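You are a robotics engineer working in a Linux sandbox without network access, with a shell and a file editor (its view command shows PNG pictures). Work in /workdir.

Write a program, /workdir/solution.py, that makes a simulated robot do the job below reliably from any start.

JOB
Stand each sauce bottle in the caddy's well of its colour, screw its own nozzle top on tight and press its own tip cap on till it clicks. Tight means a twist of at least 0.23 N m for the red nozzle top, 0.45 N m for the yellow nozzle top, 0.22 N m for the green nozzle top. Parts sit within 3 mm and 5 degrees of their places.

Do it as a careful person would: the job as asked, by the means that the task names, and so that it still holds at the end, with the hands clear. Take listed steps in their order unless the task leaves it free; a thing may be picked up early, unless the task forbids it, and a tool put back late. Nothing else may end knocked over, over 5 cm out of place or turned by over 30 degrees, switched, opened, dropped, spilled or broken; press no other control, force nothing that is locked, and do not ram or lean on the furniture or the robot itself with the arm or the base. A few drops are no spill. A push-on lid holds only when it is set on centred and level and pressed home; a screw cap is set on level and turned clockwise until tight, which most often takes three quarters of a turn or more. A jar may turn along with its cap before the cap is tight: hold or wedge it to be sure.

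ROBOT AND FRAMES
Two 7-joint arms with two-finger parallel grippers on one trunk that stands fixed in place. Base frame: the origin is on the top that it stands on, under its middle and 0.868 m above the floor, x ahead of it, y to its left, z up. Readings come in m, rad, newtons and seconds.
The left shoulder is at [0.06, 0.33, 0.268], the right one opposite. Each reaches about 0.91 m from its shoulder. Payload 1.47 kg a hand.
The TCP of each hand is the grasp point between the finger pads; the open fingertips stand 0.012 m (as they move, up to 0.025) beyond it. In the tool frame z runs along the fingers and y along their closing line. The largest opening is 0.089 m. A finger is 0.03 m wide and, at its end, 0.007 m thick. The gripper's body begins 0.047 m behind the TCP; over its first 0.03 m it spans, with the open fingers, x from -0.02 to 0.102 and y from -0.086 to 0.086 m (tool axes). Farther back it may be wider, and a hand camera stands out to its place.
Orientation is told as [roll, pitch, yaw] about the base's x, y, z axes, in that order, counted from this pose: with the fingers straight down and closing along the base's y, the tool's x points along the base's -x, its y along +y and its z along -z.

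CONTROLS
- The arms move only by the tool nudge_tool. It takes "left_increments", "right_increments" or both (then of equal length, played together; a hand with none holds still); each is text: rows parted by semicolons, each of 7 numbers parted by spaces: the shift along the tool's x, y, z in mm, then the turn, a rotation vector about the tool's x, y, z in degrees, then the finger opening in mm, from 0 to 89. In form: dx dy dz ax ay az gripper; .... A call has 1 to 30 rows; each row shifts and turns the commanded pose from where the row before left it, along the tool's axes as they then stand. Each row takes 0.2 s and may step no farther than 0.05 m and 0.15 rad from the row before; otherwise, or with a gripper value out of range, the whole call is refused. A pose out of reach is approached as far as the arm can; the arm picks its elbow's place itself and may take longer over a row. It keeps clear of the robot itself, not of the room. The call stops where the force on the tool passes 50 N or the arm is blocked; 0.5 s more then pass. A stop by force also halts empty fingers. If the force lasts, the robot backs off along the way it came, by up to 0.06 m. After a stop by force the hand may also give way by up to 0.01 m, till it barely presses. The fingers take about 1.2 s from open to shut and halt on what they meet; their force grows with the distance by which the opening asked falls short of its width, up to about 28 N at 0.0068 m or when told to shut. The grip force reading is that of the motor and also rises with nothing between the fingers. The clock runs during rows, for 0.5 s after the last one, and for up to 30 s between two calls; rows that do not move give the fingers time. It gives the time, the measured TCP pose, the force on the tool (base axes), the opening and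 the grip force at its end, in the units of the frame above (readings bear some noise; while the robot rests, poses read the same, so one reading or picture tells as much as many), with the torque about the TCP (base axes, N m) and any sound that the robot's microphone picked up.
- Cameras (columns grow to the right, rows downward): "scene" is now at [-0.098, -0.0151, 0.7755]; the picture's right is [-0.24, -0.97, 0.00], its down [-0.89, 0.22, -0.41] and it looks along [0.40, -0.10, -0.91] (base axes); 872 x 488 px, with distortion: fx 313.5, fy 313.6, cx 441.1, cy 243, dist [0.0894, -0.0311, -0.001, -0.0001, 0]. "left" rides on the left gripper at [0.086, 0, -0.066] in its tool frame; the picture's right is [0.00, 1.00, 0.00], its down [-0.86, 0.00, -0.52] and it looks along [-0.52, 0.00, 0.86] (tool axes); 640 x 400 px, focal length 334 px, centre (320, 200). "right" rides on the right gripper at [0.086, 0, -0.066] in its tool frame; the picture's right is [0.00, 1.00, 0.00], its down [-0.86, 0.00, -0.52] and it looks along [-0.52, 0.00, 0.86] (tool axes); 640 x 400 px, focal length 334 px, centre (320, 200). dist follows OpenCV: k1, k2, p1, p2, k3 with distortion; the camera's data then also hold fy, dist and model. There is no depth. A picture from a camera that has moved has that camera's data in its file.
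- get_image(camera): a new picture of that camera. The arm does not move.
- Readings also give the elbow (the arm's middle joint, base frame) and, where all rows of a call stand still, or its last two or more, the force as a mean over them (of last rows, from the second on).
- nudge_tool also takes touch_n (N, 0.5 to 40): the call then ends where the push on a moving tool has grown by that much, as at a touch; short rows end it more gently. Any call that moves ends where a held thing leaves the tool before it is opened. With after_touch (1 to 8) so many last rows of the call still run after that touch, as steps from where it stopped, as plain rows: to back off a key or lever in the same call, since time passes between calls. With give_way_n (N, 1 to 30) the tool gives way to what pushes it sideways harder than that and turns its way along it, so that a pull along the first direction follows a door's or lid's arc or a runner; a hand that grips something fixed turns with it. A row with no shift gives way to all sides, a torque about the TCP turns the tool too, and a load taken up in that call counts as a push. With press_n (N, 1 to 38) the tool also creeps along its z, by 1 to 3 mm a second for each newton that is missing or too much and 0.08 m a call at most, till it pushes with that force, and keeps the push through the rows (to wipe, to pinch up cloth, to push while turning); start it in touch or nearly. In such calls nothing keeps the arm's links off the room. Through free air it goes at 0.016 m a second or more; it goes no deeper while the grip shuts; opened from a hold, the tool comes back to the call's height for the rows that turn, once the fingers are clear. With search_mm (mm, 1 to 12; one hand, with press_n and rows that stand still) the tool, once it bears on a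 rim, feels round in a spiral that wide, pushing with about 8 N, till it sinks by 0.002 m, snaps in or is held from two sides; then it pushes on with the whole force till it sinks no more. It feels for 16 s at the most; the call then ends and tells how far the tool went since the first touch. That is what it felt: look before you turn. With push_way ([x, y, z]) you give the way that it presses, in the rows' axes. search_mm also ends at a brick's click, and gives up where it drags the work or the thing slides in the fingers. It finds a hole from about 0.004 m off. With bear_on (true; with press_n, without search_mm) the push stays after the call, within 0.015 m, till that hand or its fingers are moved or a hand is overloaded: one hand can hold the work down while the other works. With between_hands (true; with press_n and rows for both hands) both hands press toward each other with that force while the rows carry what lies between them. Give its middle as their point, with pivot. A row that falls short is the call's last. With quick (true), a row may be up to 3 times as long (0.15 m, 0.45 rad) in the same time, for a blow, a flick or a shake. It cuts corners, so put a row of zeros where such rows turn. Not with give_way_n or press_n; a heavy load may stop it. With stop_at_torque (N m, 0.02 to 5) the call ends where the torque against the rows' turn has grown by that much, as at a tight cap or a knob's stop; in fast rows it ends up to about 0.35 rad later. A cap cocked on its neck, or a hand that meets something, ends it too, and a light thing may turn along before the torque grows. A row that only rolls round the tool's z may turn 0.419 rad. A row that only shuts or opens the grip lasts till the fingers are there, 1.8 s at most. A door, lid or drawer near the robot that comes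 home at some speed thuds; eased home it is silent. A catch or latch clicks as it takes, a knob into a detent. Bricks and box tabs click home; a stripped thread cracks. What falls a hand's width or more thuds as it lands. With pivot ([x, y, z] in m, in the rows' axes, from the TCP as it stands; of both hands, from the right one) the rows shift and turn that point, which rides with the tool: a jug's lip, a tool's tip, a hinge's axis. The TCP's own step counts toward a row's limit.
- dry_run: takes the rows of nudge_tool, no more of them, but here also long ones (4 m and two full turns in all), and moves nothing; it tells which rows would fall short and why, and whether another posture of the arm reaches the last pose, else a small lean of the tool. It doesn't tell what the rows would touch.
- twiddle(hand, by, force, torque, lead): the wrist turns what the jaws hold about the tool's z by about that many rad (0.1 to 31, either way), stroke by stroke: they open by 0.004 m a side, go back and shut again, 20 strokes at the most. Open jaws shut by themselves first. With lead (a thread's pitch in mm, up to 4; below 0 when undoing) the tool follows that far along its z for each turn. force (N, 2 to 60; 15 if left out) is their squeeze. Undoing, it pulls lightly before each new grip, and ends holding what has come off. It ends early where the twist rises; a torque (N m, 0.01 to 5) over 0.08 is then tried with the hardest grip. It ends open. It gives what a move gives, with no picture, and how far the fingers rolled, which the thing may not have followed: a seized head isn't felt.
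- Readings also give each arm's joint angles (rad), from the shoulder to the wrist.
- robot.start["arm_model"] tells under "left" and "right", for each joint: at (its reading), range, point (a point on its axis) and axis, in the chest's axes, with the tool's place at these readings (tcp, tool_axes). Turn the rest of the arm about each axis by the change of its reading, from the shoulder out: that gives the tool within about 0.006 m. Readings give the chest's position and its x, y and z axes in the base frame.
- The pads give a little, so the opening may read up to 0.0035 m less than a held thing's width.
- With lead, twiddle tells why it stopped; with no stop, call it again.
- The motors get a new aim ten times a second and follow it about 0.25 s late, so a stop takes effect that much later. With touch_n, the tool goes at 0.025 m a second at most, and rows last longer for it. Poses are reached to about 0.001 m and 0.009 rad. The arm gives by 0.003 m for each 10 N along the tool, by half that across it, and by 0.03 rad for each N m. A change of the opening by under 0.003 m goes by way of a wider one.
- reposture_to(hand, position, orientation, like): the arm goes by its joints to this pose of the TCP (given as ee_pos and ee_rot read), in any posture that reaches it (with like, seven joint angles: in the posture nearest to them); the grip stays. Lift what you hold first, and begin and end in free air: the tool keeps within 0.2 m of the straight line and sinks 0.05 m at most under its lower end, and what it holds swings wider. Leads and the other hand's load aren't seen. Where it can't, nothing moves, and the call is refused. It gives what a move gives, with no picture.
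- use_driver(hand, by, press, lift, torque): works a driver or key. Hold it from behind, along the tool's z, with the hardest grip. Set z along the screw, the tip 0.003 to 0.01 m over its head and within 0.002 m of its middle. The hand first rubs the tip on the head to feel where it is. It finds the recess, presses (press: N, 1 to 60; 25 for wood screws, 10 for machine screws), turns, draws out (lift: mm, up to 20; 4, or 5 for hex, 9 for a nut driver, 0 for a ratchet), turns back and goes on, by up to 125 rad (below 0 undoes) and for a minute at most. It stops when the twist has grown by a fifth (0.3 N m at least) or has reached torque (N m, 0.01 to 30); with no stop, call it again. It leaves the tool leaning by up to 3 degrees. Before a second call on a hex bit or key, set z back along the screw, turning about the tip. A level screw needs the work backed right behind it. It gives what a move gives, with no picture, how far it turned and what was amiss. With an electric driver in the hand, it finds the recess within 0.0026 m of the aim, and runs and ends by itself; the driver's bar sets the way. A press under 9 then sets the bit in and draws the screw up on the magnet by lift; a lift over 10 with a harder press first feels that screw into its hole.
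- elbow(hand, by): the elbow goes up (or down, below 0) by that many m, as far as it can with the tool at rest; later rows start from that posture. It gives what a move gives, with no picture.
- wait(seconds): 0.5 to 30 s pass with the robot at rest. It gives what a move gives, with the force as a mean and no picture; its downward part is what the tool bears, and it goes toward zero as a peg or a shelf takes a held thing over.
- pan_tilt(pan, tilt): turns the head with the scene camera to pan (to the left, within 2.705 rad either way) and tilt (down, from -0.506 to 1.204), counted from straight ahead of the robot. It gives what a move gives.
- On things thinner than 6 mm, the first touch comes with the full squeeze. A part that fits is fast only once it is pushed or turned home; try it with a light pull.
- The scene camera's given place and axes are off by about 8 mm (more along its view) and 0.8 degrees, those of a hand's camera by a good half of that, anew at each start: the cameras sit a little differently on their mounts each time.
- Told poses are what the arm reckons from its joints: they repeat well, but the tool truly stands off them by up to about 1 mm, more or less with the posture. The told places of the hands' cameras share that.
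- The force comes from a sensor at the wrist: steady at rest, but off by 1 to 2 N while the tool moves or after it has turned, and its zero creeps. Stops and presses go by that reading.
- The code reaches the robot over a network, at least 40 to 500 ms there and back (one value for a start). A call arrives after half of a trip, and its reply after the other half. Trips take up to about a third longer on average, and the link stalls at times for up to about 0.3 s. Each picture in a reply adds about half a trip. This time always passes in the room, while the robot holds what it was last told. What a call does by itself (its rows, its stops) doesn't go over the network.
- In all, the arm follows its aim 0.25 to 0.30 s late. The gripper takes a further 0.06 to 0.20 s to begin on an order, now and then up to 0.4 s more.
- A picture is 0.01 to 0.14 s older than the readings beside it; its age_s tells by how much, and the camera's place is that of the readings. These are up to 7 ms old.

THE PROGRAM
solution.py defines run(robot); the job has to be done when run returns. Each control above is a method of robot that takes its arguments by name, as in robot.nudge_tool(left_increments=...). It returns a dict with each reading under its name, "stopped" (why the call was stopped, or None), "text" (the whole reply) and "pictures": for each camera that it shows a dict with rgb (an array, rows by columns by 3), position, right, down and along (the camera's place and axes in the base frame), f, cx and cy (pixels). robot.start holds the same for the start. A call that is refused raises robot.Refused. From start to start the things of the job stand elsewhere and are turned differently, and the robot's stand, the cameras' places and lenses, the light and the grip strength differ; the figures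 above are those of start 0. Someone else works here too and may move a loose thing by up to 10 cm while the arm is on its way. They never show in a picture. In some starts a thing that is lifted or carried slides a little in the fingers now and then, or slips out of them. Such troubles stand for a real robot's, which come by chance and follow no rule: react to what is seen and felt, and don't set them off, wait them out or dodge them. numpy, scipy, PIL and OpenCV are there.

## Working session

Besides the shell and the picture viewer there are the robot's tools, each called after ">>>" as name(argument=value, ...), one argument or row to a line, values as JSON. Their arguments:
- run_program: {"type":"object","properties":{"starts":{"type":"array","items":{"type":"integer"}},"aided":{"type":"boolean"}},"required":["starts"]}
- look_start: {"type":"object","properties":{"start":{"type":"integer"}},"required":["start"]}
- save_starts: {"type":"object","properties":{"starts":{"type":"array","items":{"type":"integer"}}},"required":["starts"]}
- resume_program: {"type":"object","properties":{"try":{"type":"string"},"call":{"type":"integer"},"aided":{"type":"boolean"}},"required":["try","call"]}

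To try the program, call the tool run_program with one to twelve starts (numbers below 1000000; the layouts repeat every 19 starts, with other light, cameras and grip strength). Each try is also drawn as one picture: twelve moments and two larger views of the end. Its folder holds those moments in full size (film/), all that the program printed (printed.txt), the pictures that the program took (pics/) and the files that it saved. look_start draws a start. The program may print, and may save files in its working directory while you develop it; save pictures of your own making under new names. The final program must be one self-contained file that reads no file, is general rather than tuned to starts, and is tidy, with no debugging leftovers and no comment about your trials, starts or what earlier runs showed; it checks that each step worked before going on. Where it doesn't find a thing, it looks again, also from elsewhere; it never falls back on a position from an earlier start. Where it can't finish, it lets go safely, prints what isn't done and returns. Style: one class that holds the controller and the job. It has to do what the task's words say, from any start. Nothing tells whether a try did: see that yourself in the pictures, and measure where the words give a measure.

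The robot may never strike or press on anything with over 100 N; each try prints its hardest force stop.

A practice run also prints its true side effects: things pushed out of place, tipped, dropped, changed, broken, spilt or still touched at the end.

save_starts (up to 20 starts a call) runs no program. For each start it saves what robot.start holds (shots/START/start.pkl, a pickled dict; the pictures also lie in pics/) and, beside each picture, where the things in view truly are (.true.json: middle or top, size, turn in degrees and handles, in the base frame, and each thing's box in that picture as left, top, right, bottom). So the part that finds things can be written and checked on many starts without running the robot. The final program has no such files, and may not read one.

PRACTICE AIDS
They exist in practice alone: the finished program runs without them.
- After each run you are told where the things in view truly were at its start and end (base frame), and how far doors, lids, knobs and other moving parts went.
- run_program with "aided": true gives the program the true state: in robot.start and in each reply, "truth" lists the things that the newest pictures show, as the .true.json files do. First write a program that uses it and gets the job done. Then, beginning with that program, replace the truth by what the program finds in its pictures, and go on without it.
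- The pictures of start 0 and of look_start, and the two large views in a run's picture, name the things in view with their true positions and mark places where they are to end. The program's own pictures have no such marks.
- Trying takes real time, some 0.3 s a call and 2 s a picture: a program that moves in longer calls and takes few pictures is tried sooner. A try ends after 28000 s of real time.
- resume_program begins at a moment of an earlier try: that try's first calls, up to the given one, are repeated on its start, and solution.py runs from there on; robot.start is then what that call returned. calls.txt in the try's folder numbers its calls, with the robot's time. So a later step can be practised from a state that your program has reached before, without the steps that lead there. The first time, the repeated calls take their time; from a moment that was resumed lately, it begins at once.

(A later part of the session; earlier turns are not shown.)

```bash
cd /workdir && wc -l src/job.py && sed -n 1,480p src/job.py
```

```text
1495 src/job.py
"""Stands each sauce bottle in its well, screws its nozzle top on and presses its tip cap on."""
from types import SimpleNamespace as Record

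import cv2
import numpy as np
from scipy.ndimage import distance_transform_edt, map_coordinates
from scipy.optimize import differential_evolution
from scipy.sparse.csgraph import dijkstra
from scipy.spatial.distance import cdist
from scipy.spatial.transform import Rotation

# The job. Lengths are in metres, except in the tables marked mm.
TIGHT = {"red": 0.23, "yellow": 0.45, "green": 0.22}
NAMES = {"bottle": "sauce bottle", "top": "nozzle top", "cap": "tip cap"}
OUTLINES = {  # (radius, height) in mm from the foot up; all parts are turned shapes
    "bottle": [(24.5, 0), (26, 2), (26, 115), (17.8, 127), (17.8, 145)],
    "top": [(21.2, 0), (21, 16.7), (20.6, 17.9), (8.8, 17.9), (6.4, 34), (3.7, 34), (3.7, 45), (2.4, 50)],
    "cap": [(8, 0), (8, 20.2)]}
RIMS = {"bottle": (1,), "top": (0, 1, 4), "cap": (0, 1)}  # the corners of each outline that show as edges
PINCH = {"bottle": 0.100, "top": 0.009, "cap": 0.010}  # where the pads go, above the foot
FALLEN_PINCH = {"bottle": 0.100, "top": 0.018, "cap": 0.012}
FALLEN_TILTS = {"bottle": [np.pi / 2], "top": [np.pi / 2, 2.09], "cap": [np.pi / 2]}  # how each can lie
# The leans of the hand between which a part can be stood up, and the tilt from which it rights itself.
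STANDING = {"bottle": (-0.9, 1.4, 0.0), "top": (-0.6, 1.1, 0.5), "cap": (-0.6, 1.1, 0.25)}
SEAT = {"bottle": 0.007, "top": 0.137, "cap": 0.171}  # height of each foot once it is home
THREAD_START = 0.145  # height of a top's foot when it sits loose on the neck
THREAD_PITCH = 0.003
CADDY_HEIGHT = 0.052
CADDY_RIM = np.array([0.047, 0.040])  # how far it reaches past its wells, along and across
RING_RADIUS, RING_HALF_WIDTH = 0.0316, 0.003
BOARD_HEIGHT = 0.045  # with the cutlery on it
TRANSIT_HEIGHT = 0.165  # on its way the hand stays above anything that stands on the table

# Colours: hue range in degrees, least saturation, and the weights that measure their strength.
COLOURS = {"red": (-18, 18, 0.35, (1, -0.5, -0.5)),
           "yellow": (38.5, 62, 0.55, (0.5, 0.5, -1)),
           "green": (90, 165, 0.22, (-0.5, 1, -0.5))}
EDGE_LOSS = 0.5  # pixels by which blur shrinks a coloured outline
FAINT_EDGE = 0.02  # an edge of this slope counts half as much as a strong one
SHAPE_CELL, SHAPE_MARGIN = 0.0005, 0.03
MAP_CORNER, MAP_CELL, MAP_SIZE = np.array([-0.2, -1.0]), 0.002, (500, 1000)

# The robot, as capsules (ends and radius in mm): its camera pole in the base frame, and the links
# of the right arm from its shoulder with all joints at zero. The left arm is their mirror image.
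POLE = [((0, 0, 0), (0, 0, 30), 50), ((0, 0, 100), (-157, 0, 720), 20), ((-90, 0, 85), (50, 0, 85), 30)]
LINKS = [
    [((0, 0, -268), (0, 0, -255), 66), ((0, 0, -230), (0, 0, -120), 56)],
    [((0, 0, -110), (0, 0, 0), 48), ((0, -5, 0), (0, 30, 0), 52)],
    [((0, 75, 0), (0, 75, 110), 48), ((0, 70, 115), (0, 0, 125), 48), ((0, 0, 120), (0, 0, 190), 48)],
    [((0, 0, 190), (52, 15, 293), 47), ((52, 15, 293), (52, -60, 293), 48)],
    [((52, -65, 293), (-25, -55, 380), 38), ((-25, -50, 385), (-25, 0, 390), 42)],
    [((-25, 0, 390), (-25, 0, 500), 40), ((-25, 0, 500), (-25, -55, 560), 33),
     ((-25, -60, 560), (-25, -60, 635), 37)],
    [((-25, 0, 635), (-101, 0, 630), 43), ((-101, 0, 620), (-101, 0, 710), 40)]]
PALM = [((0, -27, -72), (0, 27, -72), 25), ((0, -14, -108), (0, 14, -108), 37),
        ((0, -24, -150), (0, 24, -150), 42), ((-38, 0, -82), (-38, 0, -102), 17),
        ((93, -5, -76), (93, 5, -76), 21), ((72, 0, -93), (50, 0, -110), 14)]
SELF_MARGIN = 0.013  # the controller keeps the gripper about this far from its own arm
FULL_OPENING = 0.089
YAWS = np.linspace(-np.pi, np.pi, 24, endpoint=False)
FAN = np.linspace(-1, 1, 5)
STATIONS = [(0, 0.33), (-0.8, 0.38), (0.8, 0.38), (-1.3, 0.45), (1.5, 0.42)]  # outward angle and reach of lookouts
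LEANS = (0, -0.6, -0.4, -0.2, 0.2, 0.4, 0.6, 0.8, 1.0)
EASY = 2.8  # the highest effort of a way down that still counts as easy
HANDS = ("left", "right")
UP = np.array([0.0, 0.0, 1.0])
DOWNWARD = np.diag([-1.0, 1.0, -1.0])


def pose(position, rotation):
    """Homogeneous transform(s) from position(s) and rotation matrix or matrices."""
    out = np.zeros(np.broadcast_shapes(np.shape(position)[:-1], np.shape(rotation)[:-2]) + (4, 4))
    out[..., :3, :3], out[..., :3, 3], out[..., 3, 3] = rotation, position, 1
    return out


def shifted(poses, by):
    return pose(poses[..., :3, 3] + by, poses[..., :3, :3])


def moved(poses, points):
    return points @ np.swapaxes(poses[..., :3, :3], -1, -2) + poses[..., None, :3, 3]


def spin(vector):
    return Rotation.from_rotvec(vector).as_matrix()


def facing(yaw, lean=0.0):
    """Tool orientation(s) with a level closing line; a positive lean raises the hand's camera."""
    return Rotation.from_euler("ZY", np.stack(np.broadcast_arrays(yaw, lean), -1)).as_matrix() @ DOWNWARD


def bearing(vector):
    return np.arctan2(vector[..., 1], vector[..., 0])


def wrapped(angle):
    return (angle + np.pi) % (2 * np.pi) - np.pi


def length(vectors):
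    return np.linalg.norm(vectors, axis=-1)


def balls_of(capsules):
    """Fills capsules (mm) with balls: rows of x, y, z and radius (m)."""
    return np.vstack([np.linspace((*a, r), (*b, r), 2 + int(length(np.subtract(a, b)) / r / 0.9))
                      for a, b, r in capsules]) / 1000


def fingertip(opening):
    """How far the fingertips stand beyond the TCP."""
    return np.interp(opening, [0.017, 0.043, 0.052, 0.07, FULL_OPENING], [0.025, 0.0236, 0.0223, 0.0183, 0.012])


def heading(tool):
    """The yaw of a tool whose closing line is level."""
    return bearing(tool[:2, 1]) - np.pi / 2


def pitch(axis):
    """The lean at which the hand holds an axis, given in the tool frame, upright."""
    return np.arctan2(axis[0], -axis[2])


def adjust(residuals, spreads, scales):
    """Robust least squares for small corrections. Spreads say how large each may be expected to be;
    one round is run for each of the scales, beyond which a residual counts as an outlier."""
    spreads = np.asarray(spreads, float)
    x = np.zeros(len(spreads))
    for scale in scales:
        values = residuals(x)
        slopes = np.stack([residuals(x + step) - values for step in np.diag(spreads * 0.02)], 1) / 0.02
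        weighted = slopes.T / (1 + (values / scale) ** 2) ** 2 / 4
        x -= spreads * np.linalg.solve(weighted @ slopes + np.eye(len(x)), weighted @ values + x / spreads)
    return x


class SauceBottleJob:
    """Controller and job. A step that goes wrong raises RuntimeError and is then tried anew."""

    def __init__(self, robot):
        self.robot = robot
        self.now = robot.start
        self.failures = (RuntimeError, robot.Refused)
        self.random = np.random.default_rng(0)
        self.arms = {hand: self.model_arm(hand) for hand in HANDS}
        self.shapes = {kind: self.model_shape(kind) for kind in OUTLINES}
        self.opening = dict.fromkeys(HANDS, FULL_OPENING)
        self.load = dict.fromkeys(HANDS)
        self.perch = {hand: self.joints(hand) for hand in HANDS}  # the posture from which each hand last went down
        self.mounts = {}  # measured corrections of the cameras' told places
        # A part's stage goes from "loose" over "held" and "set" to "home".
        self.parts = {(kind, colour): Record(kind=kind, colour=colour, stage="loose", foot=None, axis=UP,
                                             error=1.0, score=0.0, sure=False, lost_at=None, view=None)
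                      for colour in COLOURS for kind in OUTLINES}
        self.clicked = False
        self.wells = {}
        self.board = np.zeros(MAP_SIZE, bool)
        self.board_distance = np.ones(MAP_SIZE)
        self.main, self.helper = "right", "left"

    # ---------------------------------------------------------------- readings and kinematics

    def tool(self, hand):
        return pose(self.now[hand + "_ee_pos"],
                    Rotation.from_euler("xyz", self.now[hand + "_ee_rot"]).as_matrix() @ DOWNWARD)

    def joints(self, hand):
        return np.array(self.now[hand + "_joint angles"], float)

    def width(self, hand):
        return self.now[hand + "_width"]

    def model_arm(self, hand):
        model = self.now["arm_model"][hand]
        chest = pose(self.now["chest position"], np.transpose(self.now["chest axes"]))
        points = moved(chest, np.array(model["point"]))
        axes = np.array(model["axis"]) @ chest[:3, :3].T
        axes /= length(axes)[:, None]
        twists = np.zeros((7, 4, 4))
        twists[:, :3, :3] = np.cross(np.eye(3), axes[:, None])
        twists[:, :3, 3] = np.cross(points, axes)
        limits = np.array(model["range"], float)
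        limits[5] = np.clip(limits[5], -1.5, 2.2)  # farther, the hand folds onto the forearm
        arm = Record(at=np.array(model["at"]), points=points, axes=axes, twists=twists, limits=limits,
                     shoulder=points[0], side=np.sign(points[0, 1]),
                     tool=chest @ pose(model["tcp"], np.transpose(model["tool_axes"])))
        arm.balls = [balls_of(link) * (1, -arm.side, 1, 1) for link in LINKS]
        for balls, frame in zip(arm.balls, self.frames(arm, np.zeros((1, 7)))[0]):
            balls[:, :3] = moved(np.linalg.inv(frame), balls[:, :3] + arm.shoulder)
        return arm

    @staticmethod
    def frames(arm, q):
        """For each posture, how the base and the seven links have moved from the model's posture."""
        angles = (q - arm.at)[..., None, None]
        turns = np.eye(4) + np.sin(angles) * arm.twists + (1 - np.cos(angles)) * (arm.twists @ arm.twists)
        frames = [np.tile(np.eye(4), (len(q), 1, 1))]
        for joint in range(7):
            frames.append(frames[-1] @ turns[:, joint])
        return np.stack(frames, 1)

    def tool_at(self, hand, q):
        arm = self.arms[hand]
        return self.frames(arm, np.atleast_2d(q))[:, 7] @ arm.tool

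    def solve(self, hand, goals, q, rounds, ease=0):
        """Inverse kinematics from the postures q on; the first `ease` rounds also shun joint limits."""
        arm = self.arms[hand]
        low, high = arm.limits.T
        for count in range(rounds):
            frames = self.frames(arm, q)
            tools = frames[:, 7] @ arm.tool
            axes = (frames[:, :7, :3, :3] @ arm.axes[..., None])[..., 0]
            points = moved(frames[:, :7], arm.points[:, None])[:, :, 0]
            turn = Rotation.from_matrix(goals[:, :3, :3] @ tools[:, :3, :3].transpose(0, 2, 1)).as_rotvec()
            error = np.hstack([goals[:, :3, 3] - tools[:, :3, 3], 0.3 * turn])
            slopes = np.dstack([np.cross(axes, tools[:, None, :3, 3] - points), 0.3 * axes])
            push = (np.clip(q, low + 0.4, high - 0.4) - q) * (count < ease) * (0, 1, 0, 2, 0, 1, 0)
            rest = error - (push[:, None] @ slopes)[:, 0]
            gram = slopes.transpose(0, 2, 1) @ slopes + 1e-4 * np.eye(6)
            step = push + (slopes @ np.linalg.solve(gram, rest[..., None]))[..., 0]
            q = q + step / np.maximum(1, np.abs(step).max(1) / 0.4)[:, None]
            q[:, 1::2] = np.clip(q[:, 1::2], low[1::2], high[1::2])
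        return q, length(error) < 0.001

    # ---------------------------------------------------------------- clearance

    def hand_balls(self, opening, load=None):
        """The gripper, and what it carries, in the tool frame."""
        half, tip = 500 * opening, 1000 * fingertip(opening)
        capsules = list(PALM)
        for side in (-1, 1):
            for out, back, reach, radius in ((4, 6, 10, 5.5), (5, 17, 10, 6), (6, 29, 9, 7), (9, 44, 7, 9),
                                             (18, 60, 4, 12), (30, 75, 4, 13)):
                capsules.append(((-reach, side * (half + out), tip - back),
                                 (reach, side * (half + out), tip - back), radius))
        if load:
            shape = self.shapes[load.part.kind]
            ends = [1000 * (load.foot + h * load.axis) for h in (shape.radius, shape.height - shape.radius)]
            capsules.append((*ends, 1000 * shape.radius))
        return balls_of(capsules)

    def body(self, hand, q, gripper):
        """Centres (for each posture), radii and link numbers of the balls that stand for an arm."""
        arm = self.arms[hand]
        frames = self.frames(arm, q)
        frames[:, 7] = frames[:, 7] @ arm.tool
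        groups = arm.balls + [gripper]
        centres = np.hstack([moved(frames[:, link], balls[:, :3]) for link, balls in enumerate(groups)])
        return centres, np.vstack(groups)[:, 3], np.repeat(np.arange(8), [len(balls) for balls in groups])

    def clearance(self, hand, q, gripper, floor=0.0, skip=(), other=None):
        """The least gap between the arm and anything else for each posture; negative if there is none.
        `other` is a posture to assume for the other arm."""
        if len(q) > 200:
            return np.hstack([self.clearance(hand, some, gripper, floor, skip, other)
                              for some in np.array_split(q, 1 + len(q) // 200)])
        centres, radii, links = self.body(hand, q, gripper)
        mate = HANDS[hand == "left"]
        mate_q = self.joints(mate) if other is None else other
        mate_centres, mate_radii, _ = self.body(mate, mate_q[None], self.hand_balls(self.width(mate)))
        fixed = np.vstack([np.c_[mate_centres[0], mate_radii], balls_of(POLE)])
        root = links <= 2
        root_centres, root_radii = centres[:, root], radii[root]
        centres, radii, links = centres[:, links >= 2], radii[links >= 2], links[links >= 2]
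        radii = radii + np.where(links == 7, 0, 0.008)

        gaps = (cdist(centres.reshape(-1, 3), fixed[:, :3]) - fixed[:, 3]).min(1).reshape(len(q), -1) - 0.004
        far = centres[:, links >= 5]
        squares = (far ** 2).sum(2)[..., None] + (root_centres ** 2).sum(2)[:, None]
        own = np.sqrt(np.maximum(squares - 2 * far @ root_centres.transpose(0, 2, 1), 0)) - root_radii
        margins = np.full(far.shape[1], SELF_MARGIN)
        margins[-len(gripper):] *= gripper[:, 0] < 0.045  # it keeps none for the camera
        gaps[:, links >= 5] = np.minimum(gaps[:, links >= 5], own.min(2) - margins)
        for part in self.parts.values():
            if part.foot is not None and not any(part is skipped for skipped in skip):
                shape = self.shapes[part.kind]
                offsets = centres - part.foot - part.axis * shape.height / 2
                along = offsets @ part.axis
                across = length(offsets - along[..., None] * part.axis)
                beyond = np.maximum([across - shape.radius, np.abs(along) - shape.height / 2], 0)
                gaps = np.minimum(gaps, np.hypot(*beyond) - min(part.error, 0.01))
        for distance, height in ((self.caddy_distance(centres), CADDY_HEIGHT),
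                                 (self.on_map(self.board_distance, centres), BOARD_HEIGHT)):
            gaps = np.minimum(gaps, np.hypot(distance, np.maximum(centres[..., 2] - height, 0)))
        gaps = (gaps - radii).min(1)

        lowest = np.where(links == 7, floor, max(floor - 0.02, 0.02)) + radii
        astray = (centres[..., 2] < lowest) | (np.abs(centres[..., 0] - 0.13) > 0.52)
        return np.where(astray.any(1), -1, gaps)

    def caddy_distance(self, points):
        if len(self.wells) < len(COLOURS):
            return np.ones(points.shape[:-1])
        wells = np.array(list(self.wells.values()))
        sides = np.linalg.svd(wells - wells.mean(0))[2]
        reach = np.abs((wells - wells.mean(0)) @ sides.T).max(0) + CADDY_RIM
        return length(np.maximum(np.abs((points[..., :2] - wells.mean(0)) @ sides.T) - reach, 0))

    @staticmethod
    def on_map(grid, points):
        cells = np.clip((points[..., :2] - MAP_CORNER) / MAP_CELL + 0.5, 0, np.subtract(MAP_SIZE, 1)).astype(int)
        return grid[cells[..., 0], cells[..., 1]]

    # ---------------------------------------------------------------- planning

    def hovering(self, goals, gripper, level):
        """The goals raised until the hand and its load are above the given level."""
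        lowest = (moved(goals, gripper[:, :3])[..., 2] - gripper[:, 3]).min(-1)
        return shifted(goals, np.maximum(level - lowest, 0)[..., None] * UP)

    def descents(self, hand, goals, opening, level=TRANSIT_HEIGHT + 0.02, skip=(), other=None, swing=0.0):
        """Ways to go straight down to any of the goals from above the level, the best first.
        With `swing`, the hand must be free to turn that far clockwise at the goal."""
        arm, here = self.arms[hand], self.joints(hand)
        low, high = arm.limits.T
        seeds = 6
        goals = np.repeat(goals, seeds, 0)
        q = np.tile([0, -0.2, 0, 2.1, 0, 1.2, 0], (len(goals), 1)).astype(float)
        q[:, 0] = bearing(goals[:, :3, 3] - arm.shoulder) * arm.axes[0, 2]
        noise = self.random.normal(size=q.shape) * (0.8, 0.4, 0.8, 0.3, 1.3, 0.6, 1.5)
        noise[0::seeds] = 0
        q += noise
        q[1::seeds] = here
        q, reached = self.solve(hand, goals, q, 40, ease=30)
        q[:, 0::2] = wrapped(q[:, 0::2])
        goals, path = goals[reached], q[reached][:, None]
        if not len(goals):
            return []

        gripper, loaded = self.hand_balls(opening), self.hand_balls(opening, self.load[hand])
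        hovers = self.hovering(goals, loaded, level)
        valid = np.ones(len(goals), bool)
        for share in (0.15, 0.3, 0.5, 0.75, 1):
            q, reached = self.solve(hand, goals + share * (hovers - goals), path[:, -1], 6)
            valid &= reached
            path = np.hstack([path, q[:, None]])
        clockwise = np.eye(7)[6] * np.sign(arm.axes[6] @ arm.tool[:3, 2])
        path = np.hstack([path[:, :1] + clockwise * turn for turn in np.arange(swing, 0, -0.2)] + [path])
        slack = np.minimum(path - low, high - path).min(1)
        valid &= slack.min(1) > 0.04
        goals, hovers, path, slack = goals[valid], hovers[valid], path[valid], slack[valid]
        if not len(goals):
            return []

        gaps = self.clearance(hand, path.reshape(-1, 7), gripper, 0, skip, other).reshape(len(path), -1).min(1)
        gaps = np.minimum(gaps, self.clearance(hand, path[:, -1], loaded, TRANSIT_HEIGHT, (), other))
        # Effort grows with tight gaps, joints near their limits, a twisted arm and fast-turning joints.
        efforts = (0.03 / np.clip(gaps + 0.004, 0.004, 0.04)
                   + 4 * (np.maximum(0.35 - slack, 0) * (1, 1, 1, 2, 1, 1, 1)).sum(1)
                   + 0.15 * (path[:, -1, [2, 4]] ** 2).sum(1)
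                   + 0.4 * np.abs(path[:, -1] - path[:, -6])[:, 0::2].sum(1))
        costs = efforts + (0.3 if self.load[hand] else 0.12) * length((path[:, -1] - here) * (1, 1, 1, 1, 1, 1, 0.6))
        return [Record(goal=goals[i], hover=hovers[i], q=path[i, -1], low_q=path[i, -6], opening=opening, swing=swing,
                       effort=efforts[i], cost=costs[i]) for i in np.argsort(costs) if gaps[i] > 0.001]

    def route(self, hand, goal):
        """Postures that lead to the goal posture along straight lines in joint space, or None."""
        start, load = self.joints(hand), self.load[hand]
        gripper = self.hand_balls(self.width(hand), load)
        ends = np.array([start, goal])
        at_ends = self.clearance(hand, ends, gripper).min()
        needed = min(0.02, at_ends - 0.3 * abs(at_ends) - 0.002)

        def allowed(q):
            free = self.clearance(hand, q, gripper, TRANSIT_HEIGHT) > needed
            if load and load.part.kind == "bottle":
                heights = self.tool_at(hand, np.vstack([ends, q]))[:, 2, :3] @ load.axis
                free &= np.arccos(heights[2:].clip(-1, 1)) < np.arccos(heights[:2].min().clip(-1, 1)) + 0.6
            return free

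        def open_between(a, b):
            return allowed(np.linspace(a, b, 3 + int(np.abs(b - a) @ (25, 25, 20, 20, 12, 12, 6)))).all()

        if open_between(start, goal):
            return [goal]
        nodes = np.linspace(start, goal, 500)
        nodes += self.random.normal(size=nodes.shape) * self.random.uniform(0.05, 0.6, (len(nodes), 1))
        nodes = np.clip(nodes, *(self.arms[hand].limits + (0.1, -0.1)).T)
        nodes = np.vstack([ends, self.random.permutation(nodes[allowed(nodes)])[:150]])
        weights = cdist(nodes, nodes) + 0.3
        weights[0, 1] = weights[1, 0] = np.inf
        passed = set()
        for _ in range(160):
            following = dijkstra(weights, indices=1, return_predecessors=True)[1]
            if following[0] < 0:
                break
            path = [0]
            while path[-1] != 1:
                path.append(following[path[-1]])
            for a, b in zip(path, path[1:]):
                if (a, b) not in passed and not open_between(nodes[a], nodes[b]):
                    weights[a, b] = weights[b, a] = np.inf
                    break
                passed.add((a, b))
            else:
                return list(nodes[path[1:]])
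        return None

    # ---------------------------------------------------------------- moves

    def command(self, control, **arguments):
        """Calls a control, keeps its readings, and returns why it stopped early, if it did."""
        self.now = getattr(self.robot, control)(**arguments)
        sounds = self.now["text"].partition("heard:")[2]
        self.clicked |= "snap" in sounds or "click" in sounds
        for hand, load in self.load.items():
            if load and self.width(hand) < 1.2 * self.shapes[load.part.kind].radius:
                self.load[hand] = None
                self.lose(load.part, self.tool(hand)[:3, 3])
                raise RuntimeError(f"the {self.name(load.part)} slipped out")
        return self.now["stopped"]

    @staticmethod
    def row(step, opening):
        values = np.r_[np.multiply(step[:3], 1000), np.degrees(step[3:]), 1000 * opening]
        return " ".join(f"{value:.3f}" for value in values)

    def nudge(self, hand, steps, **options):
        """Plays steps. Each is a shift (m) and a turn (rad) in the tool frame, or just a new opening."""
        rows = []
        for step in steps:
            if np.isscalar(step):
                self.opening[hand], step = step, np.zeros(6)
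            rows.append(self.row(step, self.opening[hand]))
        for first in range(0, len(rows), 30):
            stopped = self.command("nudge_tool", **{hand + "_increments": "; ".join(rows[first:first + 30])}, **options)
            if stopped:
                return stopped
        return None

    def grip(self, hand, opening):
        if opening != self.opening[hand]:
            self.nudge(hand, [opening])

    def glide(self, hand, goal, step=0.03, touch=None):
        """Goes straight to a pose. With `touch` (N) it ends at a touch, and tells whether it did."""
        here = self.tool(hand)
        shift = (goal[:3, 3] - here[:3, 3]) @ here[:3, :3]
        turn = Rotation.from_matrix(here[:3, :3].T @ goal[:3, :3]).as_rotvec()
        count = int(max(length(shift) / step, length(turn) / 0.13)) + 1
        steps = [np.r_[shift @ spin(turn * i / count), turn] / count for i in range(count)]
        if touch:
            return bool(self.nudge(hand, steps, touch_n=touch))
        stopped = self.nudge(hand, steps + [np.zeros(6)])
        if stopped:
            raise RuntimeError(stopped)
        return False

    def shift(self, hand, by, **options):
        return self.glide(hand, shifted(self.tool(hand), by), **options)

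    def settle(self, hand, goal):
        """Goes to a pose and corrects until the foot of the load, or else the TCP, is exactly in place."""
        point = self.load[hand].foot[None] if self.load[hand] else np.zeros((1, 3))

        def error():
            return (moved(goal, point) - moved(self.tool(hand), point))[0]

        if length(error()) > 0.002 or np.abs(goal - self.tool(hand)).max() > 0.015:
            self.glide(hand, goal)
        for _ in range(3):
            if length(error() * (1, 1, 0.5)) > 0.0008:
                self.shift(hand, 0.7 * error())
        if length(error()) > 0.0025:
            raise RuntimeError("the arm fell short of its aim")

    def rise(self, hand, level=TRANSIT_HEIGHT + 0.02):
        """Lifts the hand straight up until it and its load are above the level."""
        gripper = self.hand_balls(self.width(hand), self.load[hand])
        for _ in range(3):
            goal = self.hovering(self.tool(hand), gripper, level)
            if goal[2, 3] - self.tool(hand)[2, 3] < 0.008:
                return
            self.glide(hand, goal)
        if self.hovering(self.tool(hand), gripper, TRANSIT_HEIGHT)[2, 3] > self.tool(hand)[2, 3]:
            self.reposture(hand, self.perch[hand])
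```

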